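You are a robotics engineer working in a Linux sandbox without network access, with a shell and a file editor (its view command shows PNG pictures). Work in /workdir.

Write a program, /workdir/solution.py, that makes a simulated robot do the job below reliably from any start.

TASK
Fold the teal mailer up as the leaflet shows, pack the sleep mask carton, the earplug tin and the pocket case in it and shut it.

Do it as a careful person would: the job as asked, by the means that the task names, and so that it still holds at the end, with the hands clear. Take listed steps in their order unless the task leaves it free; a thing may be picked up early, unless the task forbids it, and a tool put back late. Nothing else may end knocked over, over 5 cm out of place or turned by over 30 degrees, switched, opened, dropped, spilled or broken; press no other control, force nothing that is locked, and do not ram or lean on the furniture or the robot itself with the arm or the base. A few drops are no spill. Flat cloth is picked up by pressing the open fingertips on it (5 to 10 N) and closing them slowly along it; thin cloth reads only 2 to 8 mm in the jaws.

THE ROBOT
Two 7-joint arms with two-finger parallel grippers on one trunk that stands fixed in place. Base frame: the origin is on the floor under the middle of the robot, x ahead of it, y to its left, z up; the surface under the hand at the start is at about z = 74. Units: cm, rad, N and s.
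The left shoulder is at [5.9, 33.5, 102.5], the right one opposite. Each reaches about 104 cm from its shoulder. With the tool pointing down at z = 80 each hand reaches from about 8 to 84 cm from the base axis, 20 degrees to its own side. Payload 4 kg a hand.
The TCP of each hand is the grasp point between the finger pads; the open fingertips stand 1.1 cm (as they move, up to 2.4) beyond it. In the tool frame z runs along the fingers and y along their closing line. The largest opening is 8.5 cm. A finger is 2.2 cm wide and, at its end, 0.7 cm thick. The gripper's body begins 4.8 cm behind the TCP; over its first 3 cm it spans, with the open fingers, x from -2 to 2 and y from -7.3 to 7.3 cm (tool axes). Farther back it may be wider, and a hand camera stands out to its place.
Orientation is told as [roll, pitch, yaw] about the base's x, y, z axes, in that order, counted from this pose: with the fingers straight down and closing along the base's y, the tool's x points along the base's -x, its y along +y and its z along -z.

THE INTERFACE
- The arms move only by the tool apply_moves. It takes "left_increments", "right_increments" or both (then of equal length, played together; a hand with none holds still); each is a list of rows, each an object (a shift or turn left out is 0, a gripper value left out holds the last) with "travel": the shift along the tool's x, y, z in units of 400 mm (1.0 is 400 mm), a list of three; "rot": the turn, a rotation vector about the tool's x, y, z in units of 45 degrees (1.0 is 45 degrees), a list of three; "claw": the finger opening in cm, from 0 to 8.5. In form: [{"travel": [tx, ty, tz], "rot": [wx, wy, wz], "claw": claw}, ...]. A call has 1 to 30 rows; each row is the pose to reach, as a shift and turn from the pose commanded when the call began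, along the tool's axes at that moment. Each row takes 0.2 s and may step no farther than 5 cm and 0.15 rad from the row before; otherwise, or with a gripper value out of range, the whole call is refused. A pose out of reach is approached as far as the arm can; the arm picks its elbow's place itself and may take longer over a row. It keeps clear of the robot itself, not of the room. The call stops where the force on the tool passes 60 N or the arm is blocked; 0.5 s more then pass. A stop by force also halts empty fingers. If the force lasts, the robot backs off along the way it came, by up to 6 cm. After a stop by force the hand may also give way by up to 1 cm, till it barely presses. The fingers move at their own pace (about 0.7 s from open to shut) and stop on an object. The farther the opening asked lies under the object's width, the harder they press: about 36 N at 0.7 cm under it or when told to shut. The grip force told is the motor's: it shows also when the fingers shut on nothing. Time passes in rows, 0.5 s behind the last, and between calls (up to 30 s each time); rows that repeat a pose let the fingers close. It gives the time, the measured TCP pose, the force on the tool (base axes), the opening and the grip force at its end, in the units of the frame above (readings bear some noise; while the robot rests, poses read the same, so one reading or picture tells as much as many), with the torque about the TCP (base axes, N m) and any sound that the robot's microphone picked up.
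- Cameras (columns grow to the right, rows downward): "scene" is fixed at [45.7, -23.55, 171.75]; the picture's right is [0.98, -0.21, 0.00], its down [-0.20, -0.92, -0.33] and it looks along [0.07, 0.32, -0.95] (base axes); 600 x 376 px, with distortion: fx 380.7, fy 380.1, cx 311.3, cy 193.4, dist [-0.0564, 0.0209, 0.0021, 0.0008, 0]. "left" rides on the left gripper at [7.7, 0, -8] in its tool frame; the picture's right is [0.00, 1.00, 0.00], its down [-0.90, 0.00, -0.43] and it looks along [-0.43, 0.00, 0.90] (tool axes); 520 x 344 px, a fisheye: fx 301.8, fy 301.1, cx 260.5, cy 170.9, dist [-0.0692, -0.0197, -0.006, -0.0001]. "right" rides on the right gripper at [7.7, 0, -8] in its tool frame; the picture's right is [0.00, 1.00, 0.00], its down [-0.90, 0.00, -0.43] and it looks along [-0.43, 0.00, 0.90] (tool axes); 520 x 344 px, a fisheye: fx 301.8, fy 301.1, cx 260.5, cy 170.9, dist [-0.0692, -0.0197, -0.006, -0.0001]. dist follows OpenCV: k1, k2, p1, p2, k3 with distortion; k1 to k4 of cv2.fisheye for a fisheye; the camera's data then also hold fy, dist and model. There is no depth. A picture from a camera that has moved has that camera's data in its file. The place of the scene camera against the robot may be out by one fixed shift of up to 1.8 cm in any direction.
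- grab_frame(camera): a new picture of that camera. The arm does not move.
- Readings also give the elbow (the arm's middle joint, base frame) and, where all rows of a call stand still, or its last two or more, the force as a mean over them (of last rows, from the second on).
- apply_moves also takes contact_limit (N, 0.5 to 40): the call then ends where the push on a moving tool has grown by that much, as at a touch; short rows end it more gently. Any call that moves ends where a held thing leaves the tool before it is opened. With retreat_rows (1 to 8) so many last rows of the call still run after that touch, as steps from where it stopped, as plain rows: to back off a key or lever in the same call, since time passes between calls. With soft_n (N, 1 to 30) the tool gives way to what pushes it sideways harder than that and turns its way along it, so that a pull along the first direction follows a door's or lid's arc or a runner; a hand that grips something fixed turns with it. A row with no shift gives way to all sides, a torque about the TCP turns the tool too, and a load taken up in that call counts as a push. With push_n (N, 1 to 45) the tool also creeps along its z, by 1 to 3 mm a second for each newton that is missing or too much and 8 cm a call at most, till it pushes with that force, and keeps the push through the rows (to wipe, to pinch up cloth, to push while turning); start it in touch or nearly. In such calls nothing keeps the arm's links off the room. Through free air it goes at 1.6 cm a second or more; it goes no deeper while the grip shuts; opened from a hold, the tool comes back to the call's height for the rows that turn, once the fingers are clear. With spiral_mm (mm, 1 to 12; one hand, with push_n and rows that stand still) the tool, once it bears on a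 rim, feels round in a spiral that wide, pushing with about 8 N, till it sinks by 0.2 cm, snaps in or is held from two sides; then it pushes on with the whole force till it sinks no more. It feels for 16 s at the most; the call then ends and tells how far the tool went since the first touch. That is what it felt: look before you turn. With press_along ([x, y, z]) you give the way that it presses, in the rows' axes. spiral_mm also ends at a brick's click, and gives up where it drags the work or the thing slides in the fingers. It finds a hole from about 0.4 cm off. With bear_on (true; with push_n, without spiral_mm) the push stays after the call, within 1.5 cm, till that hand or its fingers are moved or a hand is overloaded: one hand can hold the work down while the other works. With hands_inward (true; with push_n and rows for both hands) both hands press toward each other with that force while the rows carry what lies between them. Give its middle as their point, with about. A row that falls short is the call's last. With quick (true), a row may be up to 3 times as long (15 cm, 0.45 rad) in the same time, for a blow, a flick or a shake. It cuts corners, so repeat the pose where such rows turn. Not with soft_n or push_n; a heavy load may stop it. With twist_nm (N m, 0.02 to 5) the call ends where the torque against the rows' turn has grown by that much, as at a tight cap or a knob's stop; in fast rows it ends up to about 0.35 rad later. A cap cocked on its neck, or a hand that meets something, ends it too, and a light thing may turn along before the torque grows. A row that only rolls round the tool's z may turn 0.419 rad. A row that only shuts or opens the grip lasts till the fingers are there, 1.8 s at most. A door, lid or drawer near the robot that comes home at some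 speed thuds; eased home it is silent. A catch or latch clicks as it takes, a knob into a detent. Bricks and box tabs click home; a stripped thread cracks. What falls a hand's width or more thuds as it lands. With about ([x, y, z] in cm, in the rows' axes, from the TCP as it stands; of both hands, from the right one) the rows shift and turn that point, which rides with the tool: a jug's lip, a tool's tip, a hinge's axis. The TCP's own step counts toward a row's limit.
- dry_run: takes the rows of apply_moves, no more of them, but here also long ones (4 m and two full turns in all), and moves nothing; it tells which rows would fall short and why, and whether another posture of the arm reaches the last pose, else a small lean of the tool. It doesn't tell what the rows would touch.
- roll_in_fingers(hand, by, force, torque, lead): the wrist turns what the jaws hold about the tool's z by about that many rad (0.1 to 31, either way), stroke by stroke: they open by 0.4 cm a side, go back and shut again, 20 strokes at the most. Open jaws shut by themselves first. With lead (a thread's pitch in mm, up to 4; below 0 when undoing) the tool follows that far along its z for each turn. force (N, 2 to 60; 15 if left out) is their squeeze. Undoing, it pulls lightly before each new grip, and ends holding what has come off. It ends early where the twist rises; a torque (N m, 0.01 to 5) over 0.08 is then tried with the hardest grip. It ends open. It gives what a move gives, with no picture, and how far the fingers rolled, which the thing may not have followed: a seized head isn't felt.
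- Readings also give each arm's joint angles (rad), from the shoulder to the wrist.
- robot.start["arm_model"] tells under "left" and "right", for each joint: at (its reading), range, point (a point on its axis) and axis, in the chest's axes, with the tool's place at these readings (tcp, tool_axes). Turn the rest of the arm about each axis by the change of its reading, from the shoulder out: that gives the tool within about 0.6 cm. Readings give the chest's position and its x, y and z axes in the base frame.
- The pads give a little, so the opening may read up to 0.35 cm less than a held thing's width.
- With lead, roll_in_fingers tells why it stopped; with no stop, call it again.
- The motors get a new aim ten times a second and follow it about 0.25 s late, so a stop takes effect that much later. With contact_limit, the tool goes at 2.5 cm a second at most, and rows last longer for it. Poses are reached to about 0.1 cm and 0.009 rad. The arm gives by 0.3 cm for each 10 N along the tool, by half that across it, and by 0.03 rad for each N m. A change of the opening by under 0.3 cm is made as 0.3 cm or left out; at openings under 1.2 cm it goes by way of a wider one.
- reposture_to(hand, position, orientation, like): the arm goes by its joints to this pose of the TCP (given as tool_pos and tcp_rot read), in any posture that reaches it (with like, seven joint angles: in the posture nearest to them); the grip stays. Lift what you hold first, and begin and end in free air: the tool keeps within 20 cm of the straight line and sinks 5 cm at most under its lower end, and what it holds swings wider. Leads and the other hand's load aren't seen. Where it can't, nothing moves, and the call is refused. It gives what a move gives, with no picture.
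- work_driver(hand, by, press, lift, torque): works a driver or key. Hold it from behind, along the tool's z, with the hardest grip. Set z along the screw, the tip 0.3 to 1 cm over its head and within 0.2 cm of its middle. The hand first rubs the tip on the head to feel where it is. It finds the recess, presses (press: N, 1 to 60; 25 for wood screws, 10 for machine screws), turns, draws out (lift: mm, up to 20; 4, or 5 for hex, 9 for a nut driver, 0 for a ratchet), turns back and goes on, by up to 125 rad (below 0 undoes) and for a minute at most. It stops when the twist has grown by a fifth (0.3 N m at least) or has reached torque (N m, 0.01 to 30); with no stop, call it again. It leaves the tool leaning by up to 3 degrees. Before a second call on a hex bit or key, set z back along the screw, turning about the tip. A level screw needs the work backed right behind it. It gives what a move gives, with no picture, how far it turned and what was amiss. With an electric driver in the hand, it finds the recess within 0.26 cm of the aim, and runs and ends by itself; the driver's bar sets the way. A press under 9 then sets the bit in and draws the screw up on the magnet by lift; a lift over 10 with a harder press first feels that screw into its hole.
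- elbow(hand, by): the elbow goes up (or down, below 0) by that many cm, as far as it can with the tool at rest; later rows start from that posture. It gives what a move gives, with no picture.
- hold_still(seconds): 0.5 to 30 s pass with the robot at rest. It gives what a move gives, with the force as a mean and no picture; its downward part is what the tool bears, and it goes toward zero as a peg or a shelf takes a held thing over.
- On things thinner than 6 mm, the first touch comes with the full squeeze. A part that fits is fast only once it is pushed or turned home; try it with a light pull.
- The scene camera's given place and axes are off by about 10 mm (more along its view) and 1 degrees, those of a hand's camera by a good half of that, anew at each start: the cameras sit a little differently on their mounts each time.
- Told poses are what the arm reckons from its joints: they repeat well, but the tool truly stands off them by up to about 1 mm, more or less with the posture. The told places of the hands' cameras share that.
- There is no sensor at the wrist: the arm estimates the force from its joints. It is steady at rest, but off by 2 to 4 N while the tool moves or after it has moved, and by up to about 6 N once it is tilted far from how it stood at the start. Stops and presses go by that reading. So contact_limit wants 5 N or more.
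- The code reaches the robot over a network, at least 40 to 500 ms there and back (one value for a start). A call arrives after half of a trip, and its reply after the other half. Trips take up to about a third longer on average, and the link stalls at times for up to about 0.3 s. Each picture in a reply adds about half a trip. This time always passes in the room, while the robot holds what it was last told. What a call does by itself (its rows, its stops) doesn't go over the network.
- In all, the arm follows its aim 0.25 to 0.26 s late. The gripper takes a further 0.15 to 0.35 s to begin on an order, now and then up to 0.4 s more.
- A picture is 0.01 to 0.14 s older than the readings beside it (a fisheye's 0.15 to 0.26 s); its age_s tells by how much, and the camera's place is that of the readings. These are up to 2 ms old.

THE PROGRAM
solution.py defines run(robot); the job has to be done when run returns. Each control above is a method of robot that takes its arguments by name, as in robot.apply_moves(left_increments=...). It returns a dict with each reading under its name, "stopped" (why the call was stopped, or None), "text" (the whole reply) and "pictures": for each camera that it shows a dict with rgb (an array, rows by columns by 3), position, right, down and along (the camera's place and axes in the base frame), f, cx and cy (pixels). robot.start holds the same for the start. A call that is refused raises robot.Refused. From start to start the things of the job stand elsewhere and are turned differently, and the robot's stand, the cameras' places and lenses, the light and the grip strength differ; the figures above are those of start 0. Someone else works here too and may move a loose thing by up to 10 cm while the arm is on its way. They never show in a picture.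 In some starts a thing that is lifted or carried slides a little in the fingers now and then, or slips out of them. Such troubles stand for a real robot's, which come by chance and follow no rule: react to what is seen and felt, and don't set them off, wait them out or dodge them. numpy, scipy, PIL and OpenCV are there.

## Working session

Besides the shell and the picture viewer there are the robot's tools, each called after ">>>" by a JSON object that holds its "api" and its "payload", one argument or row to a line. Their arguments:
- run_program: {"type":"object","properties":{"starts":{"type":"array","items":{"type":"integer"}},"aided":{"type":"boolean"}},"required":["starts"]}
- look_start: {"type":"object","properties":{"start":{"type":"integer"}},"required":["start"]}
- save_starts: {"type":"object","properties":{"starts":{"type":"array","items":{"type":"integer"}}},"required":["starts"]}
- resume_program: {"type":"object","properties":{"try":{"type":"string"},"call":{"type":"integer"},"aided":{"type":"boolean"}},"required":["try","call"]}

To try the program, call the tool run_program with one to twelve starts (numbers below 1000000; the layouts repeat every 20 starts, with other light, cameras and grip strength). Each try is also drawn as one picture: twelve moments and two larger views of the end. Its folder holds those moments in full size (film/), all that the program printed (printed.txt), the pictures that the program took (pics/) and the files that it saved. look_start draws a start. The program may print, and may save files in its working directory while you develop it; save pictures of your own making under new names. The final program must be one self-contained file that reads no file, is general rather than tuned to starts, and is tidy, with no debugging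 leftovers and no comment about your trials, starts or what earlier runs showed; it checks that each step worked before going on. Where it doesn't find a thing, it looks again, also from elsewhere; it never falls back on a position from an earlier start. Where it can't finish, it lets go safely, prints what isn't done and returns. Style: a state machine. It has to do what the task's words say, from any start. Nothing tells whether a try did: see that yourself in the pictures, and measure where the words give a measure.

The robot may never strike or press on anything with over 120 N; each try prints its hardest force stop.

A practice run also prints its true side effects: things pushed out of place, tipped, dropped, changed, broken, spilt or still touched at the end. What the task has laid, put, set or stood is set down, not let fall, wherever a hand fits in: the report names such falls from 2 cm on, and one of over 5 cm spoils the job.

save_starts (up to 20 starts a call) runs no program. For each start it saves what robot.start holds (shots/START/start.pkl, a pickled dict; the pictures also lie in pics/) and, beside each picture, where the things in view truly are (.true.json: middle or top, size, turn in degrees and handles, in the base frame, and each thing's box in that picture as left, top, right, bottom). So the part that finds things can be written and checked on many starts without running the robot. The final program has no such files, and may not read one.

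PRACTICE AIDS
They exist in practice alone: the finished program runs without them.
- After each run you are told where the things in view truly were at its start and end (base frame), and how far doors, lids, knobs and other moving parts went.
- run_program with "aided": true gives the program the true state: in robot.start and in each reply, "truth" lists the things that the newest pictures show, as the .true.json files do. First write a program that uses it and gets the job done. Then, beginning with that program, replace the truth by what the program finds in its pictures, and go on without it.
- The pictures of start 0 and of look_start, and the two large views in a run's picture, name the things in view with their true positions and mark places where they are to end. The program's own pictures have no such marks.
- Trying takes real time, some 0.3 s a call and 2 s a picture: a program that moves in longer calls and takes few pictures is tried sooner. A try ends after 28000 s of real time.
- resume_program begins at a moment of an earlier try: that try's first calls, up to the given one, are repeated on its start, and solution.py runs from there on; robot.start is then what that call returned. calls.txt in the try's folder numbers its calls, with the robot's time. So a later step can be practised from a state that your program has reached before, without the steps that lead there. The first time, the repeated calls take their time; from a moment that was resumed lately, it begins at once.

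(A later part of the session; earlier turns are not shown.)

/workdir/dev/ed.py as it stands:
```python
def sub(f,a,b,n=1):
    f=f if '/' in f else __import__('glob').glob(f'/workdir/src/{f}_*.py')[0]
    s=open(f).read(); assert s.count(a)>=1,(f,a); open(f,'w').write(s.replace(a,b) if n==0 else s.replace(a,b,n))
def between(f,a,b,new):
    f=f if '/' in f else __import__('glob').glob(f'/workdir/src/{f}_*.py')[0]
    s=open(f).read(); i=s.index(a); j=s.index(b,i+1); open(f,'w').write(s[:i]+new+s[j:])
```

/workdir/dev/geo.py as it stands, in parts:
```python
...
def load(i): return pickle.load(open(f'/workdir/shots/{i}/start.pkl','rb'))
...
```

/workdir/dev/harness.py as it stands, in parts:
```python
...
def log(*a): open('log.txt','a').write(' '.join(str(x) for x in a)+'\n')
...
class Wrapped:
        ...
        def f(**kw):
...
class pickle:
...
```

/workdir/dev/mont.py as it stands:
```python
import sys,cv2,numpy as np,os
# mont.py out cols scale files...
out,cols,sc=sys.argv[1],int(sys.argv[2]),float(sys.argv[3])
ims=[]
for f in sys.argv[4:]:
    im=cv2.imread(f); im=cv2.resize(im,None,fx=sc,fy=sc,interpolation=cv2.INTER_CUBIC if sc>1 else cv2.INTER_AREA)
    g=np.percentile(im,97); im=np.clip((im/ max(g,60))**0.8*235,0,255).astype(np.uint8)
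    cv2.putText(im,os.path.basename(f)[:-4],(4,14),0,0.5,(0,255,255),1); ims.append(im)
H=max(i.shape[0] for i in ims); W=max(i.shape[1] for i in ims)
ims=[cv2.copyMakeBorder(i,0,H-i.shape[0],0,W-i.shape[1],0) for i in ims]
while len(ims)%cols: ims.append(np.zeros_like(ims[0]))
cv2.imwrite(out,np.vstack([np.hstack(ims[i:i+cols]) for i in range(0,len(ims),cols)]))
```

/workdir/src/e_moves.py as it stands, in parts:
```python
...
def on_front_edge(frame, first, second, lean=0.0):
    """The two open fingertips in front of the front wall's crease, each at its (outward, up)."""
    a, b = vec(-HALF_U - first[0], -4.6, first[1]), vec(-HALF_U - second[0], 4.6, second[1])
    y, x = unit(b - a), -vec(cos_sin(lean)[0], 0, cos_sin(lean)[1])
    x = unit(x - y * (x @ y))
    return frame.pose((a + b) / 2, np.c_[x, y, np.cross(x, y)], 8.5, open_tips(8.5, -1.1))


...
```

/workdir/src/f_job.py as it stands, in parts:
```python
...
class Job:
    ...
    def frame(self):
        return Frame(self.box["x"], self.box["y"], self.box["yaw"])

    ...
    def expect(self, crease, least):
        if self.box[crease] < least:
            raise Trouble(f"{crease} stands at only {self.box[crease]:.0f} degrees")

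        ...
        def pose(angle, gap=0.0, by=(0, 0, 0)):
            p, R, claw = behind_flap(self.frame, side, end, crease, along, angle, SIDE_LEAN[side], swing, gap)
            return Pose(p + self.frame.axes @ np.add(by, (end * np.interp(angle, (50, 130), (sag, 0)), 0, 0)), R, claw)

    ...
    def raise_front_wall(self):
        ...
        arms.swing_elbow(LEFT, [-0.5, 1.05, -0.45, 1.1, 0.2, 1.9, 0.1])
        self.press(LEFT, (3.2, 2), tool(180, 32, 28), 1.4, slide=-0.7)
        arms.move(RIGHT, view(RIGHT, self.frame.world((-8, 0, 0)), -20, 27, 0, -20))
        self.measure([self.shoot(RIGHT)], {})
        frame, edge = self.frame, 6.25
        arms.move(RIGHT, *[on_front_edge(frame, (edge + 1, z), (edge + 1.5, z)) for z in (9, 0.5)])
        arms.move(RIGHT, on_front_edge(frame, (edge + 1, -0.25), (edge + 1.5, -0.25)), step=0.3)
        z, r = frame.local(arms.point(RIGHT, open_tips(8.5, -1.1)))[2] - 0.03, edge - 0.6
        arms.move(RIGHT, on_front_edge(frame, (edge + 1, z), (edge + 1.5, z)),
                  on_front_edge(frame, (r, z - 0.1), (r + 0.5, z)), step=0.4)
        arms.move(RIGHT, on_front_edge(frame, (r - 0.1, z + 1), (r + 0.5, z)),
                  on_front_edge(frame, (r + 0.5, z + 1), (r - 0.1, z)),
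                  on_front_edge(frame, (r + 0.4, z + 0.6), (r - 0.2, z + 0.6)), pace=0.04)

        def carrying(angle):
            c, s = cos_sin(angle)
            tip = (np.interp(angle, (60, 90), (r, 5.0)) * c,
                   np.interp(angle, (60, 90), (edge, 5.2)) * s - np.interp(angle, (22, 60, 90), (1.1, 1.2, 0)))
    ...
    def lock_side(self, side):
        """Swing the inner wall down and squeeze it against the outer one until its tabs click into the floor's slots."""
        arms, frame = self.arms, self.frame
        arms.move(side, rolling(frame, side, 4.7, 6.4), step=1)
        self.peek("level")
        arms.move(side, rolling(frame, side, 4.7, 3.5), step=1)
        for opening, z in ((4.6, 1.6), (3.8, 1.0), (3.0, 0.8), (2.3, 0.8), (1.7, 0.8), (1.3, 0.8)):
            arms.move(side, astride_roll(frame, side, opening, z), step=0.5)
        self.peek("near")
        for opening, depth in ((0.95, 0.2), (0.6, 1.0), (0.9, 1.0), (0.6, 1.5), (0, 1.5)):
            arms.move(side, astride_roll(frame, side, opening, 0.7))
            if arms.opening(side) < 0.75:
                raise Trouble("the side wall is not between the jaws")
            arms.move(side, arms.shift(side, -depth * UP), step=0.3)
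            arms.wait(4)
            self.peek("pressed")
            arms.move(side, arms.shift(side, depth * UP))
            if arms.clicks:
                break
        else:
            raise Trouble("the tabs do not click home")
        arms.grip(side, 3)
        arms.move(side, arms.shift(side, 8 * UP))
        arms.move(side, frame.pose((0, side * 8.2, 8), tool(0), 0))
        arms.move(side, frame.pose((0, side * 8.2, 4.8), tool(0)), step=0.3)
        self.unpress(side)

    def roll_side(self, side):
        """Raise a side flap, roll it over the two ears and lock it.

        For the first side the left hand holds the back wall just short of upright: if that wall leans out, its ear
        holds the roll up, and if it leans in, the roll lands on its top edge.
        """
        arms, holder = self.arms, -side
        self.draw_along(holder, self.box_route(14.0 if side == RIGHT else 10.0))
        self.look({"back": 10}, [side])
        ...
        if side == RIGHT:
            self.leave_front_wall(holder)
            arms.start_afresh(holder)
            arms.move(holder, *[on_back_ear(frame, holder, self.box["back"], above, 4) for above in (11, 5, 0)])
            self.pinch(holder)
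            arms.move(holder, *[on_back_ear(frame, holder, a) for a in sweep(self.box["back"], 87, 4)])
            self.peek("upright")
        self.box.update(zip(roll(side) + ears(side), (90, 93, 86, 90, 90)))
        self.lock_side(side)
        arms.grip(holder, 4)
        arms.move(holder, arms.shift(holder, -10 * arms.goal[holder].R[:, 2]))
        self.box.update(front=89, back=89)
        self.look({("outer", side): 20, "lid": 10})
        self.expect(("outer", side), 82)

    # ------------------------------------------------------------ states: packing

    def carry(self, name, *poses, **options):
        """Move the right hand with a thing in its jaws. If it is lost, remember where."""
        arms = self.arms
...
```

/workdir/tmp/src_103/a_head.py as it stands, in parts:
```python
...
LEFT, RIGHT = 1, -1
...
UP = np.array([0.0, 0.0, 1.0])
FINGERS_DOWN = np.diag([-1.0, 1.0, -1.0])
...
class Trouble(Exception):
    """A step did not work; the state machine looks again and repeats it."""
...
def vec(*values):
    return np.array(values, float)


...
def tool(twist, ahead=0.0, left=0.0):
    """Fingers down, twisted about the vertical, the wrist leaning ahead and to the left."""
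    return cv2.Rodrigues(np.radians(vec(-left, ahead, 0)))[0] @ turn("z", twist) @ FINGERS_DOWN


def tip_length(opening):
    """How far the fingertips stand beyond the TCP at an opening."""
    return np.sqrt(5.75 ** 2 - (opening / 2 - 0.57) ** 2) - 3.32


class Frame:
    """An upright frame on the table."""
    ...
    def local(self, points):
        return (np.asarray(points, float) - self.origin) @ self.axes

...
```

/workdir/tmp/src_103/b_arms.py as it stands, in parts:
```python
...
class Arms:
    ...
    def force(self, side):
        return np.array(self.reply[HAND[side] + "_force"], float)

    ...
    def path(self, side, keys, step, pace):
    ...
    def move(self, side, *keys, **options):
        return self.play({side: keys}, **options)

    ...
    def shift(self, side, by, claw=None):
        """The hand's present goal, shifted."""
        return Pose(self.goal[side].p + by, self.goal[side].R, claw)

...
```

```bash
cd /workdir && python3 - <<'E'
import re,glob,numpy as np,pickle
np.set_printoptions(precision=2,suppress=True,linewidth=200)
from scipy.spatial.transform import Rotation
src=open('src/a_head.py').read(); exec(src)
for d in sorted(glob.glob('runs/103*'))+sorted(glob.glob('runs/088*')):
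    L=open(d+'/log.txt').read().split('\n'); J={int(float(l.split()[0])):np.array(l.split()[1:],float) for l in open(d+'/joints.txt')}
    for i,l in enumerate(L):
        if '== raise_front_wall' in l:
            blk=[]
            for m in L[i+1:]:
                if '==' in m: break
                blk.append(m)
            looks=[m for m in blk if ' look ' in m]; ok=not any('TROUBLE' in m for m in blk)
            n=int(looks[-2].split()[0]); lk=pickle.load(open(f'{d}/look{n:04d}.pkl','rb')); t=lk['truth']; f=lk['fit']
            F=Frame(t['x'],t['y'],t['yaw']); out=[]
            for k in (2,3,4):
                j=J[n+k][16:]; R=Rotation.from_euler('xyz',j[3:6]).as_matrix()@FINGERS_DOWN
                tips=[F.local(j[:3]+R@vec(-1.1,s*4.6,tip_length(8.5))) for s in (1,-1)]
                out.append(np.array([[-p[0]-5.65,p[2]] for p in tips]).ravel())
            print(d[-8:],'ok ' if ok else 'BAD',np.array([f[k]-t[k] for k in ('x','y','yaw')]),np.array([t['x'],t['y']]),*out)
E
```

```text
start122 ok  [-0.03 -0.08 -0.27] [37.2 14.4] [ 7.59 -0.03  7.13 -0.03] [ 6.68  0.05  6.31 -0.04] [6.14 0.27 6.6  0.36]
start124 ok  [-0.11 -0.05 -0.44] [37.5 14.1] [ 7.86 -0.05  7.4  -0.05] [ 6.71 -0.    6.34 -0.09] [6.2  0.25 6.75 0.35]
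start125 ok  [-0.   -0.08  0.29] [43.  13.7] [7.75 0.06 7.22 0.06] [6.69 0.07 6.25 0.07] [6.2  0.2  6.59 0.29]
start126 ok  [-0.15 -0.   -0.28] [37.8 25.7] [ 8.   -0.05  7.51 -0.05] [ 6.85  0.07  6.36 -0.03] [6.34 0.5  6.87 0.6 ]
start127 BAD [ 0.02 -0.1   0.21] [42.6 14.2] [8.01 0.   7.48 0.  ] [6.84 0.23 6.31 0.13] [5.78 0.79 6.26 0.79]
start127 ok  [ 0.04 -0.17  0.39] [42.2 14.2] [ 7.68 -0.02  7.15 -0.02] [ 6.83 -0.03  6.3  -0.03] [6.24 0.19 6.64 0.28]
start129 BAD [-0.04  0.17  0.29] [42.2 22. ] [8.14 0.13 7.59 0.04] [6.86 0.31 6.32 0.22] [5.91 0.88 6.37 0.88]
start129 ok  [-0.01  0.16  0.5 ] [41.8 21.9] [7.68 0.02 7.13 0.02] [6.83 0.11 6.28 0.01] [6.24 0.36 6.61 0.46]
start130 ok  [0.01 0.04 0.25] [48.1 27.3] [ 7.77 -0.02  7.17 -0.02] [ 6.79 -0.02  6.28 -0.02] [6.23 0.23 6.65 0.33]
start132 ok  [-0.12 -0.07  0.39] [37.4 13.9] [ 7.66 -0.06  7.11 -0.06] [ 6.85 -0.01  6.3  -0.01] [6.28 0.06 6.65 0.24]
start138 ok  [-0.15 -0.23 -0.2 ] [37.4 14.1] [ 7.68 -0.08  7.29 -0.08] [ 6.71 -0.01  6.33 -0.11] [6.16 0.29 6.69 0.39]
start139 ok  [-0.04 -0.04  0.22] [37.8 14.6] [ 8.   -0.01  7.45 -0.01] [ 6.82 -0.03  6.27 -0.03] [6.34 0.22 6.71 0.32]
start106 ok  [-0.15  0.16  0.02] [37.9 25.4] [ 7.82 -0.04  7.31 -0.04] [6.84 0.1  6.33 0.  ] [6.12 0.5  6.62 0.6 ]
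start108 ok  [-0.02 -0.17 -0.48] [37.5 14.4] [ 7.53 -0.02  7.1  -0.02] [ 6.59  0.04  6.24 -0.06] [6.04 0.49 6.52 0.59]
start109 ok  [ 0.11 -0.02  0.22] [42.  21.6] [ 7.56 -0.04  7.06 -0.04] [ 6.67 -0.03  6.25 -0.03] [6.17 0.23 6.58 0.33]
start110 ok  [-0.13 -0.21 -0.09] [47.9 27.2] [ 8.07 -0.01  7.54 -0.01] [ 6.83  0.07  6.4  -0.03] [6.29 0.42 6.77 0.52]
start111 ok  [-0.18 -0.07 -0.31] [47.6 13.9] [ 7.6  -0.05  7.24 -0.05] [ 6.67  0.03  6.39 -0.07] [6.13 0.33 6.68 0.43]
start113 ok  [ 0.02 -0.11  0.11] [37.5 17.9] [ 8.08 -0.02  7.53 -0.02] [ 6.71  0.08  6.25 -0.02] [6.26 0.46 6.72 0.56]
start115 ok  [ 0.15 -0.03 -0.24] [37.3 14.2] [ 7.61 -0.04  7.15 -0.04] [ 6.67  0.03  6.3  -0.07] [6.07 0.35 6.53 0.35]
start116 ok  [-0.02 -0.07  0.45] [37.8 16.4] [ 7.78 -0.01  7.25 -0.01] [ 6.79  0.06  6.26 -0.04] [6.2  0.4  6.59 0.5 ]
start117 ok  [-0.09  0.31  0.45] [37.7 18.2] [7.95 0.   7.36 0.  ] [ 6.86  0.09  6.35 -0.  ] [6.32 0.5  6.74 0.5 ]
start119 ok  [ 0.04  0.05 -0.09] [37.7 14.3] [ 7.97 -0.02  7.44 -0.02] [ 6.77  0.06  6.24 -0.04] [6.2  0.46 6.68 0.56]
```

```bash
cd /workdir && ls runs/103_start139/pics | grep -v json | sed -n '/^31[0-9]\|^30[5-9]/p' | tr '\n' ' '; python3 dev/mont.py tmp/v1.png 2 1 $(ls runs/103_start139/pics/31[0-5]*.png) runs/103_start139/pics/309*.png
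```

```text
312_left.png 313_right.png [ WARN:0@0.035] global loadsave.cpp:275 findDecoder imread_('runs/103_start139/pics/309*.png'): can't open/read file: check file path/integrity
Traceback (most recent call last):
  File "/workdir/dev/mont.py", line 6, in <module>
    im=cv2.imread(f); im=cv2.resize(im,None,fx=sc,fy=sc,interpolation=cv2.INTER_CUBIC if sc>1 else cv2.INTER_AREA)
                         ~~~~~~~~~~^^^^^^^^^^^^^^^^^^^^^^^^^^^^^^^^^^^^^^^^^^^^^^^^^^^^^^^^^^^^^^^^^^^^^^^^^^^^^^^
cv2.error: OpenCV(4.12.0) /io/opencv/modules/imgproc/src/resize.cpp:4208: error: (-215:Assertion failed) !ssize.empty() in function 'resize'
```

View /workdir/tmp/v1.png

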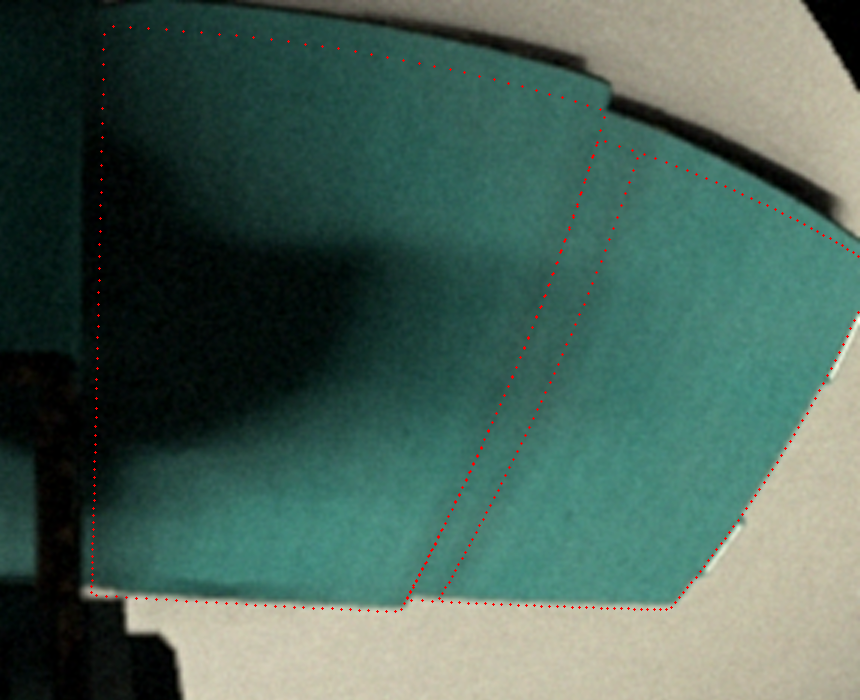

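```bash
cd /workdir && python3 - <<'E'
import sys; sys.path.insert(0,'dev')
from ed import *
sub('f','''        arms.move(RIGHT, on_front_edge(frame, (edge + 1, z), (edge + 1.5, z)),
                  on_front_edge(frame, (r, z - 0.1), (r + 0.5, z)), step=0.4)''','''        arms.move(RIGHT, on_front_edge(frame, (edge + 1, z - 0.15), (edge + 1.5, z)),
                  on_front_edge(frame, (r, z - 0.35), (r + 0.5, z - 0.05)), step=0.4)''')
between('f','''        arms.move(side, frame.pose((0, side * 8.2, 8), tool(0), 0))''','''    def roll_side''','''
    def seat(self, side):
        """Press on the top of a locked side wall, which takes its tabs fully home. Tells whether the hand bore on it."""
        self.arms.move(side, *[self.frame.pose((0, side * 8.2, z), tool(0), 0) for z in (self.height(side), 8)])
        self.arms.move(side, self.frame.pose((0, side * 8.2, 4.8), tool(0)), step=0.3)
        bears = self.arms.force(side)[2] > 12
        self.arms.move(side, self.arms.shift(side, 4 * UP), step=0.7)
        return bears

''')
sub('f','''        self.arms.move(side, *[self.frame.pose((0, side * 8.2, z), tool(0), 0) for z in (self.height(side), 8)])
''','''        self.arms.move(side, self.frame.pose((0, side * 8.2, 8), tool(0), 0))
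''')
sub('f','''        self.lock_side(side)
''','''        self.lock_side(side)
        seated = self.seat(side)
''')
sub('f','''        self.expect(("outer", side), 82)
''','''        self.expect(("outer", side), 82)
        if not seated:
            arms.move(side, self.frame.pose((0, side * 8.2, 24), tool(0), 0))
            if not self.seat(side):
                raise Trouble("the hand misses the top of the side wall")
''')
E
sed -n '/def lock_side/,/def roll_side/p' src/f_job.py | tail -22
cat > tmp/scoop.py <<'E'
import re,glob,sys,numpy as np,pickle
np.set_printoptions(precision=2,suppress=True,linewidth=200)
exec(open('/workdir/src/a_head.py').read())
for d in [d for p in sys.argv[1:] for d in sorted(glob.glob(f'/workdir/runs/{p}*'))]:
    L=open(d+'/log.txt').read().split('\n'); J={int(float(l.split()[0])):np.array(l.split()[1:],float) for l in open(d+'/joints.txt')}
    for i,l in enumerate(L):
        if '== raise_front_wall' in l:
            blk=[]
            for m in L[i+1:]:
                if '==' in m: break
                blk.append(m)
            looks=[m for m in blk if ' look ' in m]; ok=not any('TROUBLE' in m for m in blk)
            n=int(looks[-2].split()[0]); lk=pickle.load(open(f'{d}/look{n:04d}.pkl','rb')); t=lk['truth']; f=lk['fit']
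            F=Frame(t['x'],t['y'],t['yaw']); out=[]
            for k in (2,3,4):
                j=J[n+k][16:]; R=Rotation.from_euler('xyz',j[3:6]).as_matrix()@FINGERS_DOWN
                tips=[F.local(j[:3]+R@vec(-1.1,s*4.6,tip_length(8.5))) for s in (1,-1)]
                out.append(np.array([[-p[0]-5.65,p[2]] for p in tips]).ravel())
            print(d[-8:],'ok ' if ok else 'BAD',np.array([f[k]-t[k] for k in ('x','y','yaw')]),np.array([t['x'],t['y']]),*out)
E
dev/mk "PEEK=[]; STOP='raise_back_wall'; TRUTH=False; HALT=True; CAMS=('scene',)"; python3 dev/mont.py tmp/v2.png 1 1.2 runs/103_start139/pics/313_right.png
```

```text
            if arms.opening(side) < 0.75:
                raise Trouble("the side wall is not between the jaws")
            arms.move(side, arms.shift(side, -depth * UP), step=0.3)
            arms.wait(4)
            self.peek("pressed")
            arms.move(side, arms.shift(side, depth * UP))
            if arms.clicks:
                break
        else:
            raise Trouble("the tabs do not click home")
        arms.grip(side, 3)
        arms.move(side, arms.shift(side, 8 * UP))

    def seat(self, side):
        """Press on the top of a locked side wall, which takes its tabs fully home. Tells whether the hand bore on it."""
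        self.arms.move(side, self.frame.pose((0, side * 8.2, 8), tool(0), 0))
        self.arms.move(side, self.frame.pose((0, side * 8.2, 4.8), tool(0)), step=0.3)
        bears = self.arms.force(side)[2] > 12
        self.arms.move(side, self.arms.shift(side, 4 * UP), step=0.7)
        return bears

    def roll_side(self, side):
```

View /workdir/tmp/v2.png

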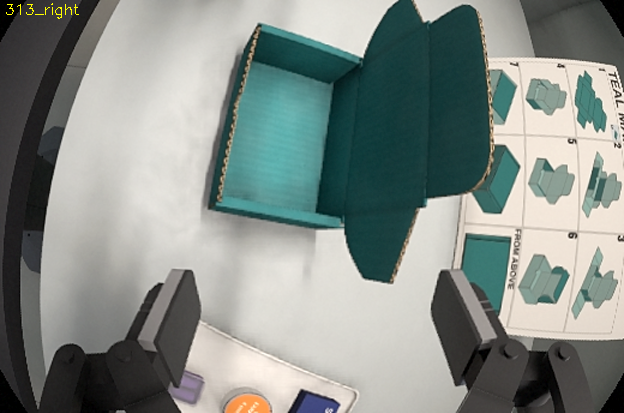

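```bash
cd /workdir && ls && wc -l src/* && cat dev/mk && cat src/a_head.py src/b_arms.py
```

```text
dev
pics
runs
shots
solution.py
src
start0
tmp
   82 src/a_head.py
  186 src/b_arms.py
  293 src/c_vision.py
  125 src/d_things.py
  148 src/e_moves.py
  602 src/f_job.py
    2 src/z_run.py
 1438 total
#!/bin/bash
# usage: mk 'PEEK=[..]; ...'
cd /workdir; cat src/[a-f]_*.py > solution.py
echo "TRUTH=True; HALT=True; STOP=None; PEEK=[]; CAMS=('scene','left','right'); $1" >> solution.py
cat dev/harness.py >> solution.py; [ -n "$2" ] && cat $2 >> solution.py
python3 -c "import ast;ast.parse(open('solution.py').read())"
"""Fold the teal mailer, pack three things in it and shut it.

Lengths are in cm and angles in degrees. A side is +1 (left) or -1 (right) and also names that hand.
The mailer's frame has its origin on the table under the middle of the floor panel, u toward the lid,
v to the left and z up.
"""
import re
from collections import namedtuple
from contextlib import suppress

import cv2
import numpy as np
from scipy.optimize import minimize
from scipy.spatial.transform import Rotation

LEFT, RIGHT = 1, -1
HAND = {LEFT: "left", RIGHT: "right"}
TABLE = 74.0
UP = np.array([0.0, 0.0, 1.0])
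FINGERS_DOWN = np.diag([-1.0, 1.0, -1.0])
SHUT_TIP = (0.0, 0.0, 2.4)

Pose = namedtuple("Pose", "p R claw")


class Trouble(Exception):
    """A step did not work; the state machine looks again and repeats it."""


# ---------------------------------------------------------------- geometry

def vec(*values):
    return np.array(values, float)


def unit(v):
    return np.asarray(v, float) / np.linalg.norm(v)


def cos_sin(angle):
    return np.cos(np.radians(angle)), np.sin(np.radians(angle))


def wrap(angle, period=360.0):
    return (angle + period / 2) % period - period / 2


def turn(axis, angle):
    """Rotation matrix about an axis, which is a vector or one of 'x', 'y', 'z'."""
    if isinstance(axis, str):
        axis = np.eye(3)["xyz".index(axis)]
    return cv2.Rodrigues(np.radians(angle) * np.asarray(axis, float))[0]


def tool(twist, ahead=0.0, left=0.0):
    """Fingers down, twisted about the vertical, the wrist leaning ahead and to the left."""
    return cv2.Rodrigues(np.radians(vec(-left, ahead, 0)))[0] @ turn("z", twist) @ FINGERS_DOWN


def tip_length(opening):
    """How far the fingertips stand beyond the TCP at an opening."""
    return np.sqrt(5.75 ** 2 - (opening / 2 - 0.57) ** 2) - 3.32


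class Frame:
    """An upright frame on the table."""

    def __init__(self, x=0.0, y=0.0, yaw=0.0):
        self.origin, self.yaw, self.axes = vec(x, y, TABLE), yaw, turn("z", yaw)

    def world(self, points):
        return self.origin + np.asarray(points, float) @ self.axes.T

    def local(self, points):
        return (np.asarray(points, float) - self.origin) @ self.axes

    def pose(self, point, R, claw=None, at=SHUT_TIP):
        """The pose that brings the tool's point `at` to a point of this frame."""
        R = self.axes @ R
        return Pose(self.world(point) - R @ np.asarray(at, float), R, claw)


# ---------------------------------------------------------------- arms

def lean_and_twist(side, R):
    """An orientation as lean (a rotation vector) and twist, counted so that the wrist can follow."""
    back = -R[:, 2]
    axis = np.cross(UP, back)
    size = np.linalg.norm(axis)
    lean = axis / size * np.arctan2(size, back[2]) if size > 1e-9 else np.zeros(3)
    flat = cv2.Rodrigues(-lean)[0] @ R @ FINGERS_DOWN
    twist = side * np.degrees(np.arctan2(flat[1, 0], flat[0, 0]))
    return np.r_[lean, np.radians(side * ((twist + 62) % 360 - 62))]


def shoulder(side):
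    return vec(5.9, 33.5 * side, 102.5)


def arm_span(side, pose):
    """From the shoulder to the wrist; the arm bends and stretches between about 25 and 72 cm."""
    return pose.p - 31 * pose.R[:, 2] - shoulder(side)


def within_reach(side, place, make):
    """make(ahead, left) with the least lean toward or away from the shoulder that leaves the arm some slack."""
    toward = unit((shoulder(side) - place)[:2])
    poses = [make(*(lean * toward)) for lean in sorted(range(-24, 50, 3), key=abs)]
    return min(poses, key=lambda pose: max(20.0, abs(np.linalg.norm(arm_span(side, pose)) - 48)))


def roomy_lean(make):
    """A sideways lean for the left hand's pose make(lean) at which that arm is not cramped."""
    return max((20, 10, 30, 0, 35, -10, -20), key=lambda lean: min(27.0, np.linalg.norm(arm_span(LEFT, make(lean)))))


class Arms:
    """Moves both hands through lists of poses."""

    HOME = {LEFT: Pose(vec(41, 50, 102), tool(90), None), RIGHT: Pose(vec(43, -38, 102), tool(-90), None)}
    POSTURE = {LEFT: [-0.35, 0.25, 0.1, 1.7, 0.0, 1.2, 2.0], RIGHT: [-0.55, 0.3, -0.3, 1.7, 0.1, 1.2, 1.9]}

    def __init__(self, robot):
        self.robot, self.reply, self.clicks = robot, robot.start, 0
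        self.base = {side: self.measured(side) for side in HAND}
        self.goal = dict(self.base)

    def measured(self, side):
        R = Rotation.from_euler("xyz", self.reply[HAND[side] + "_tcp_rot"]).as_matrix() @ FINGERS_DOWN
        return Pose(np.array(self.reply[HAND[side] + "_tool_pos"], float), R, None)

    def point(self, side, at=SHUT_TIP):
        pose = self.measured(side)
        return pose.p + pose.R @ np.asarray(at, float)

    def is_at(self, side, pose):
        now = self.measured(side)
        return np.linalg.norm(now.p - pose.p) < 1.3 and Rotation.from_matrix(now.R.T @ pose.R).magnitude() < 0.12

    def opening(self, side):
        return self.reply[HAND[side] + "_opening"]

    def force(self, side):
        return np.array(self.reply[HAND[side] + "_force"], float)

    def listen(self, reply):
        self.clicks += sum(line.count("click") for line in reply["text"].splitlines() if "heard" in line)
        return reply

    def note(self, reply):
        self.reply = self.listen(reply)

    def path(self, side, keys, step, pace):
        p, R = self.base[side][:2]
        rows = []
        for key in keys:
            a, b = lean_and_twist(side, R), lean_and_twist(side, key.R)
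            count = max(1, int(np.ceil(max(np.linalg.norm(key.p - p) / step, np.linalg.norm(b - a) / pace) - 1e-6)))
            for part in np.arange(1, count + 1) / count:
                mid = a + (b - a) * part
                Q = cv2.Rodrigues(mid[:3])[0] @ turn("z", np.degrees(mid[3])) @ FINGERS_DOWN
                rows.append(Pose(p + (key.p - p) * part, Q, key.claw))
            p, R = key[:2]
        return rows

    def increments(self, side, rows):
        p, R = self.base[side][:2]
        return [dict(travel=(R.T @ (row.p - p) / 40).tolist(),
                     rot=(Rotation.from_matrix(R.T @ row.R).as_rotvec() / (np.pi / 4)).tolist(),
                     **({} if row.claw is None else {"claw": float(np.clip(row.claw, 0, 8.5))})) for row in rows]

    def play(self, keys, step=4.0, pace=0.12, carrying=False, **options):
        """Take each hand in `keys` through its poses. Returns why it stopped early, or None.

        A grip that is loosened on purpose also ends a call; unless something is carried, the rest is played then.
        """
        paths = {side: self.path(side, poses, step, pace) for side, poses in keys.items()}
        self.goal.update({side: Pose(*path[-1][:2], None) for side, path in paths.items()})
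        done, length = 0, max(map(len, paths.values()))
        while done < length:
            for side in HAND:
                if side not in paths and self.base[side].p is not self.goal[side].p:
                    paths[side] = [self.goal[side]]
            count = min(30, length - done)
            rows = {side: [path[min(i, len(path) - 1)] for i in range(done, done + count)]
                    for side, path in paths.items()}
            self.note(self.robot.apply_moves(
                **{HAND[side] + "_increments": self.increments(side, rows[side]) for side in rows}, **options))
            why = self.reply["stopped"]
            if not why and "as far as the arm can" in self.reply["text"] and not all(
                    self.is_at(side, rows[side][-1]) for side in rows):
                why = "out of reach"
            if not why:
                self.base.update({side: rows[side][-1] for side in rows})
                done += count
                continue
            self.base = {side: self.measured(side) for side in HAND}
            if "left the tool" in why and not carrying:
                row = re.search(r"in row (\d+)", self.reply["text"])
                done += int(row.group(1)) - 1 if row else 0
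                for side in paths:
                    rest = paths[side][min(done, len(paths[side]) - 1):]
                    paths[side] = self.path(side, rest, step, pace)
                done, length = 0, max(map(len, paths.values()))
                continue
            self.goal.update({side: self.base[side] for side in keys})
            if "contact_limit" in options or carrying and "left the tool" in why:
                return why
            raise Trouble(why)
        return None

    def move(self, side, *keys, **options):
        return self.play({side: keys}, **options)

    def wait(self, seconds):
        self.note(self.robot.hold_still(seconds=seconds))

    def shift(self, side, by, claw=None):
        """The hand's present goal, shifted."""
        return Pose(self.goal[side].p + by, self.goal[side].R, claw)

    def grip(self, side, claw):
        self.move(side, self.shift(side, 0, claw))
        return self.opening(side)

    def way_home(self, side):
        """Straight up to a safe height, then over to the hand's resting place."""
        above = self.shift(side, UP * max(0.0, TABLE + 27 - self.goal[side].p[2]))
        span = arm_span(side, above)
        return [above._replace(p=above.p - unit(span) * max(0.0, np.linalg.norm(span) - 69)), self.HOME[side]]

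    def rest(self, *sides):
        self.play({side: self.way_home(side) for side in sides})

    def swing_elbow(self, side, like):
        """Without moving the hand, take the posture that is nearest to these joint angles."""
        p, R = self.goal[side][:2]
        angles = Rotation.from_matrix(R @ FINGERS_DOWN).as_euler("xyz")
        for _ in range(4):
            with suppress(self.robot.Refused):
                self.note(self.robot.reposture_to(hand=HAND[side], position=p.tolist(), orientation=angles.tolist(),
                                                  like=like))
                self.base[side] = self.goal[side] = self.measured(side)
                return
        raise Trouble("the arm finds no way into its posture")

    def start_afresh(self, *sides):
        """Bring these arms to their resting places in a known posture."""
        self.rest(*sides)
        for side in sides:
            self.swing_elbow(side, self.POSTURE[side])

    def pinches(self, side):
        return 0.12 < self.opening(side) < 0.75

    def let_go(self):
        """Open the hands and draw them back, whatever stops them on the way; the one that holds the card goes last."""
        self.goal = dict(self.base)
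        for side in sorted(HAND, key=lambda side: (self.pinches(side), -self.point(side)[2])):
            for length in (0.7, 11.0):
                with suppress(Trouble, self.robot.Refused):
                    claw = max(3.0, self.opening(side) + 1) if length < 1 and self.opening(side) > 0.12 else None
                    self.move(side, self.shift(side, -length * self.goal[side].R[:, 2], claw), step=2.5)
        for side in HAND:
            with suppress(Trouble, self.robot.Refused):
                self.move(side, *self.way_home(side), step=2.5)
```

```bash
cd /workdir && cat src/c_vision.py
```

```text
# ---------------------------------------------------------------- pictures

class Picture:
    """A hand camera's picture, with the camera's place corrected by its mounting error."""

    def __init__(self, side, data, error):
        self.side, self.rgb = side, np.asarray(data["rgb"], np.float32)
        self.told = np.array(data["position"], float), np.array([data[k] for k in ("right", "down", "along")]).T
        self.focal, self.centre = vec(data["f"], data.get("fy", data["f"])), vec(data["cx"], data["cy"])
        self.dist = np.array(data["dist"], float)[:4]
        self.mount(error)
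        red, green, blue = cv2.GaussianBlur(self.rgb, (0, 0), 0.8).transpose(2, 0, 1)
        self.light, self.greener = (red + green + blue) / 3, green - red
        self.white = np.percentile(self.light, 90)
        hue = (np.minimum(green, 1.25 * blue) - red) / (green + red + 0.06 * self.white)
        redder = cv2.morphologyEx((red - green) / (red + green + 0.2 * self.white), cv2.MORPH_TOPHAT, np.ones((9, 9)))
        self.cut = cv2.GaussianBlur(np.clip((redder - 0.04) / 0.12, 0, 1), (0, 0), 1.5)
        self.teal = np.clip((hue - 0.1) / 0.14, 0, 1) * np.clip((1.5 * green - blue) / (0.2 * green + 1), 0, 1)

    def mount(self, error):
        position, axes = self.told
        self.position, self.axes = position + axes @ error[:3], axes @ cv2.Rodrigues(np.radians(error[3:]))[0]

    def project(self, points):
        c = (np.asarray(points, float) - self.position) @ self.axes
        radius = np.hypot(c[..., 0], c[..., 1]) + 1e-9
        angle = np.minimum(np.arctan2(radius, c[..., 2]), 1.3)
        bent = angle * np.polyval(np.r_[self.dist[::-1], 1], angle ** 2)
        return c[..., :2] * (bent / radius)[..., None] * self.focal + self.centre

    def sees(self, pixels, margin=3):
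        height, width = self.light.shape
        inside = np.all((pixels > margin) & (pixels < vec(width - 1, height - 1) - margin), axis=-1)
        return inside & (np.linalg.norm((pixels - self.centre) / self.focal, axis=-1) < 0.88)

    @staticmethod
    def sample(image, pixels):
        pixels = np.ascontiguousarray(pixels, np.float32)
        return cv2.remap(image, pixels[..., 0], pixels[..., 1], cv2.INTER_LINEAR, borderMode=cv2.BORDER_REPLICATE)

    def from_above(self, image, grid):
        """An image laid on a grid of points in the room, and where the picture covers that grid."""
        pixels = self.project(grid)
        return self.sample(image, pixels), self.sees(pixels)


def level_grid(xs, ys, z):
    x, y = np.meshgrid(xs, ys, indexing="ij")
    return np.stack([x, y, np.full(x.shape, z)], axis=-1)


# ---------------------------------------------------------------- the mailer's shape

CARD = 0.27
HALF_U, HALF_V = 5.65, 8.83          # the floor panel, from its middle to its creases
WALL, EAR_V, LID, LID_V = 6.3, 8.5, 10.95, 7.7
RIM = WALL + CARD / 2                # height of the lid's crease

Panel = namedtuple("Panel", "parent hinge outward outline")


def cut_pattern():
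    """The flat blank: each panel with its parent, a point of its crease, its direction and its convex outline."""
    def across(*half):
        return list(half) + [(u, -v) for u, v in reversed(half)]

    panels = {
        "floor": Panel(None, (0, 0), (1, 0), across((-HALF_U, HALF_V), (HALF_U, HALF_V))),
        "front": Panel("floor", (-HALF_U, 0), (-1, 0), across((-HALF_U, EAR_V), (-11.9, EAR_V))),
        "back": Panel("floor", (HALF_U, 0), (1, 0), across((HALF_U, EAR_V), (11.95, EAR_V))),
        "lid": Panel("back", (11.95, 0), (1, 0), across((11.95, LID_V), (22.9, LID_V))),
        "tuck": Panel("lid", (22.9, 0), (1, 0), across((22.9, 7.2), (26.5, 7.2), (27.9, 6.6), (28.5, 5.2))),
    }
    for side in HAND:
        def add(name, parent, hinge, outline):
            panels[name, side] = Panel(parent, (0, hinge * side), (0, side), [(u, v * side) for u, v in outline])

        for name, end in (("front", -1), ("back", 1)):
            add(name + " ear", name, EAR_V,
                [(u * end, v) for u, v in ((5.9, EAR_V), (5.9, 13.65), (10.1, 13.65), (11.6, 11.0), (11.6, EAR_V))])
        add("outer", "floor", HALF_V, [(-5.65, HALF_V), (-5.65, 15.13), (5.65, 15.13), (5.65, HALF_V)])
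        add("strip", ("outer", side), 15.13, [(-5.2, 15.13), (-5.2, 15.83), (5.2, 15.83), (5.2, 15.13)])
        add("inner", ("strip", side), 15.83, [(-5.2, 15.83), (-5.1, 22.0), (5.1, 22.0), (5.2, 15.83)])
        add("wing", "lid", LID_V, [(12.3, LID_V), (13.1, 9.9), (14.8, 11.85), (16.8, 12.95), (20.3, 12.95), (22.1, LID_V)])
    return {name: Panel(p.parent, vec(*p.hinge, 0), vec(*p.outward, 0), np.c_[p.outline, np.zeros(len(p.outline))])
            for name, p in panels.items()}


PANELS = cut_pattern()
POSE_KEYS = ("x", "y", "yaw")


def outline_samples(name, spacing):
    """Points along a panel's outline, the outward direction at each, and whether the card is cut there."""
    corners = PANELS[name].outline
    creases = [p for key, p in PANELS.items() if p.parent == name or (key == name and p.parent)]
    points, normals = [], []
    for a, b in zip(corners, np.roll(corners, -1, axis=0)):
        count = max(1, int(round(np.linalg.norm(b - a) / spacing)))
        normal = unit(np.cross(b - a, UP))
        points += [a + (b - a) * (i + 0.5) / count for i in range(count)]
        normals += [normal * np.sign(normal @ (a - corners.mean(axis=0)))] * count
    points = np.array(points)
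    cut = np.all([abs((points - p.hinge) @ p.outward) > 0.01 for p in creases], axis=0)
    return points, np.array(normals), cut


SAMPLES = {name: outline_samples(name, 0.7) for name in PANELS}
CUTS = {name: points[cut] for name, (points, _, cut) in SAMPLES.items()}
CONTOURS = {name: np.array([a + (b - a) * t for a, b in zip(p.outline, np.roll(p.outline, -1, axis=0))
                            for t in np.arange(0, 1, 1 / np.ceil(np.linalg.norm(b - a) / 5))])
            for name, p in PANELS.items()}


def place_panels(state):
    """For a state (x, y, yaw and the angle of each crease), each panel's rotation and shift from the flat blank."""
    placed = {"floor": (turn("z", state["yaw"]), vec(state["x"], state["y"], TABLE + CARD / 2))}
    for name, panel in PANELS.items():
        if panel.parent:
            R, t = placed[panel.parent]
            if state[name]:
                fold = turn((panel.outward[1], -panel.outward[0], 0), state[name])
                R, t = R @ fold, t + R @ (panel.hinge - fold @ panel.hinge)
            placed[name] = R, t
    return placed


def silhouette(picture, placed, scale=0.5):
    mask = np.zeros([int(n * scale) for n in picture.light.shape], np.uint8)
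    contours = [CONTOURS[name] @ R.T + t for name, (R, t) in placed.items()]
    pixels = np.round(((picture.project(np.vstack(contours)) + 0.5) * scale - 0.5) * 8).astype(np.int32)
    for polygon in np.split(pixels, np.cumsum([len(c) for c in contours])[:-1]):
        cv2.fillPoly(mask, [polygon], 1, shift=3)
    return mask


def hidden(points, eye, placed):
    """Which points some panel hides from the eye."""
    covered = np.zeros(len(points), bool)
    for name, (R, t) in placed.items():
        p, e = (points - t) @ R, (eye - t) @ R
        crosses = (p[:, 2] * e[2] < 0) & (abs(p[:, 2]) > 0.05)
        hits = p[crosses] + (e - p[crosses]) * (p[crosses, 2] / (p[crosses, 2] - e[2]))[:, None]
        corners = PANELS[name].outline
        edges, to_hits = np.roll(corners, -1, axis=0) - corners, hits[:, None] - corners
        turns = edges[:, 0] * to_hits[..., 1] - edges[:, 1] * to_hits[..., 0]
        covered[crosses] |= np.all(turns > 0, axis=1) | np.all(turns < 0, axis=1)
    return covered


# ---------------------------------------------------------------- fitting the shape to pictures

def evidence(picture):
    """Per pixel, at half size: positive on teal, negative on bright ground, nearly neutral on the dark fingers."""
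    bright = np.clip((picture.light / picture.white - 0.25) / 0.2, 0.12, 1)
    return cv2.resize(picture.teal - (1 - picture.teal) * bright, None, fx=0.5, fy=0.5, interpolation=cv2.INTER_AREA)


def fit_outline(pictures, state, spans):
    """Search each key of `spans` within that distance of its value.

    The silhouette has to cover just the teal, and the card's cut edges have to lie on thin brown lines.
    """
    maps, start, state = [evidence(p) for p in pictures], state, dict(state)

    def score(trial):
        placed = place_panels(trial)
        cuts = np.vstack([CUTS[name] @ R.T + t for name, (R, t) in placed.items()])
        cuts = cuts[cuts[:, 2] > TABLE + 2.5]
        total = -10 * sum(((trial[k] - start[k]) / spans[k]) ** 2 for k in spans)
        for picture, image in zip(pictures, maps):
            total += cv2.sumElems(image * silhouette(picture, placed))[0]
            if len(cuts):
                total += 10 * np.multiply(*picture.from_above(picture.cut, cuts[None])).sum()
        return total

    best = score(state)
    for width in (1.0, 1.0, 0.4, 0.15):
        for key, span in spans.items():
            for value in state[key] + np.linspace(-1, 1, 2 * max(4, int(span * width / 5))) * span * width:
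                trial = {**state, key: value}
                possible = key in POSE_KEYS or -70 < value < (94 if key == "lid" else 112)
                if possible and abs(value - start[key]) <= 1.2 * span and (gain := score(trial)) > best:
                    state, best = trial, gain
    return state, best


def match_edges(picture, placed, reach):
    """Where the teal ends near each visible edge: (panel, points on it, pixels, normals, weights) for each panel."""
    mask = silhouette(picture, placed, 1.0)
    steps = np.arange(-reach - 2, reach + 2.5, 0.5)
    matches = []
    for name, (R, t) in placed.items():
        points, normals, cut = SAMPLES[name]
        face = points + UP * CARD / 2 * np.sign(((picture.position - t) @ R)[2])
        world, outward = face @ R.T + t, normals @ R.T
        pixels = picture.project(world)
        along = picture.project(world + 0.1 * np.cross(R[:, 2], outward)) - pixels
        across = along[:, ::-1] * vec(1, -1) / (np.linalg.norm(along, axis=1, keepdims=True) + 1e-9)
        inward = np.sum((picture.project(world - outward) - pixels) * across, axis=1)
        across *= -np.sign(inward)[:, None]
        cut_face = np.sum((picture.project((2 * points - face) @ R.T + t) - pixels) * across, axis=1)
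        free = picture.sample(mask, (pixels + 3 * across)[None])[0] == 0
        use = picture.sees(pixels) & (abs(inward) > 1.5) & (free | (cut & (cut_face > 1.5)))
        use &= ~hidden(world, picture.position, placed)
        if not use.any():
            continue
        lines = pixels[use, None] + across[use, None] * steps[:, None]
        teal, greener = picture.sample(picture.teal, lines), picture.sample(picture.greener, lines)
        drop = (teal[:, :-8] + teal[:, 1:-7] + teal[:, 2:-6] - teal[:, 6:-2] - teal[:, 7:-1] - teal[:, 8:]) / 3
        liked = drop * (1 - 0.4 * (steps[4:-4] / reach) ** 2)
        near = abs(steps[4:-4] - steps[4:-4][liked.argmax(axis=1), None]) <= 2
        weight = np.maximum(greener[:, 3:-5] - greener[:, 5:-3], 0) ** 3 * near + 1e-9 * near
        offset = np.sum(weight * steps[4:-4], axis=1) / weight.sum(axis=1)
        found = np.max(drop * near, axis=1) > 0.4
        matches.append((name, face[use], pixels[use] + across[use] * offset[:, None], across[use], found))
    return matches


def fit_edges(pictures, state, spans, errors=None, reaches=(10, 7, 5, 3, 3)):
    """Refine the keys of `spans` on the card's edges; with `errors`, also the cameras' mounting errors.

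    Returns the state and the share of the expected edge points that were found in place.
    """
    keys = list(spans)
    cameras = list(errors or ())
    values = np.r_[[state[k] for k in keys], [e for side in cameras for e in errors[side]]]
    start, sigma = values.copy(), np.r_[[min(5, spans[k]) for k in keys], ([0.5] * 3 + [0.6] * 3) * len(cameras)]

    def apply(v):
        for picture in pictures if cameras else ():
            picture.mount(v[len(keys):].reshape(-1, 6)[cameras.index(picture.side)])
        return place_panels({**state, **dict(zip(keys, v))})

    def misses(v):
        placed = apply(v)
        return np.concatenate([np.zeros(0)] + [
            np.sum((picture.project(face @ placed[name][0].T + placed[name][1]) - pixels) * across, axis=1)
            for picture, (name, face, pixels, across, _) in matches])

    for reach in reaches:
        placed = apply(values)
        matches = [(picture, match) for picture in pictures for match in match_edges(picture, placed, reach)]
        found = np.concatenate([np.zeros(0, bool)] + [match[4] for _, match in matches])
        miss = misses(values)
        jacobian = np.array([(misses(values + 0.02 * d) - miss) / 0.02 for d in np.eye(len(values))]).T
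        change = np.zeros(len(values))
        for _ in range(6):
            weight = 0.25 * found / (1 + ((miss + jacobian @ change) / (0.3 * reach)) ** 2) ** 2
            change = -np.linalg.solve((jacobian.T * weight) @ jacobian + np.diag(sigma ** -2.0),
                                      (jacobian.T * weight) @ miss + (values - start) / sigma ** 2)
        values = values + change
    support = np.sum(found & (abs(misses(values)) < 2)) / max(len(found), 30)
    for i, side in enumerate(cameras):
        errors[side] = values[len(keys):].reshape(-1, 6)[i]
    return {**state, **dict(zip(keys, values))}, support


def fit_mailer(pictures, expected, before, spans):
    """Fit near the expected state. If that fits badly, the mailer may have been moved, or still be as it was before."""
    spans = {"x": 2.0, "y": 2.0, "yaw": 6.0, **spans}
    near = fit_outline(pictures, expected, spans)
    state, support = fit_edges(pictures, near[0], spans)
    if support > 0.62:
        return state, support
    fits = [near]
    for guess in (expected, before):
        for dx, dy in ((0, 0), (8, 0), (-8, 0), (0, 8), (0, -8)):
            moved = {**guess, "x": expected["x"] + dx, "y": expected["y"] + dy, "yaw": expected["yaw"]}
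            fits.append(fit_outline(pictures, fit_outline(pictures, moved, {"x": 7, "y": 7, "yaw": 25})[0], spans))
    return fit_edges(pictures, max(fits, key=lambda fit: fit[1])[0], spans)


def flat_blank(x=0.0, y=0.0, yaw=0.0):
    return {"x": x, "y": y, "yaw": yaw, **{name: 0.0 for name in PANELS if name != "floor"}}


def find_mailer(pictures):
    """Search the whole table for the flat blank. Returns its rough state."""
    grid = level_grid(np.arange(10, 90, 0.5), np.arange(-45, 80, 0.5), TABLE + CARD)
    teal = np.max([np.multiply(*p.from_above(p.teal, grid)) for p in pictures], axis=0) > 0.5
    count, labels, stats, _ = cv2.connectedComponentsWithStats(teal.astype(np.uint8))
    if count < 2 or stats[1:, cv2.CC_STAT_AREA].max() < 400:
        raise Trouble("the mailer is not in sight")
    middle = grid[labels == 1 + stats[1:, cv2.CC_STAT_AREA].argmax()].mean(axis=0)
    trials = []
    for yaw in range(-180, 180, 30):
        offset = turn("z", yaw) @ np.vstack([points for points, _, _ in SAMPLES.values()]).mean(axis=0)
        trial = flat_blank(*(middle - offset)[:2], yaw)
        trials.append(fit_outline(pictures, trial, {"yaw": 18, "x": 5, "y": 5}))
    return fit_outline(pictures, max(trials, key=lambda trial: trial[1])[0], {"yaw": 8, "x": 3, "y": 3})[0]
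```

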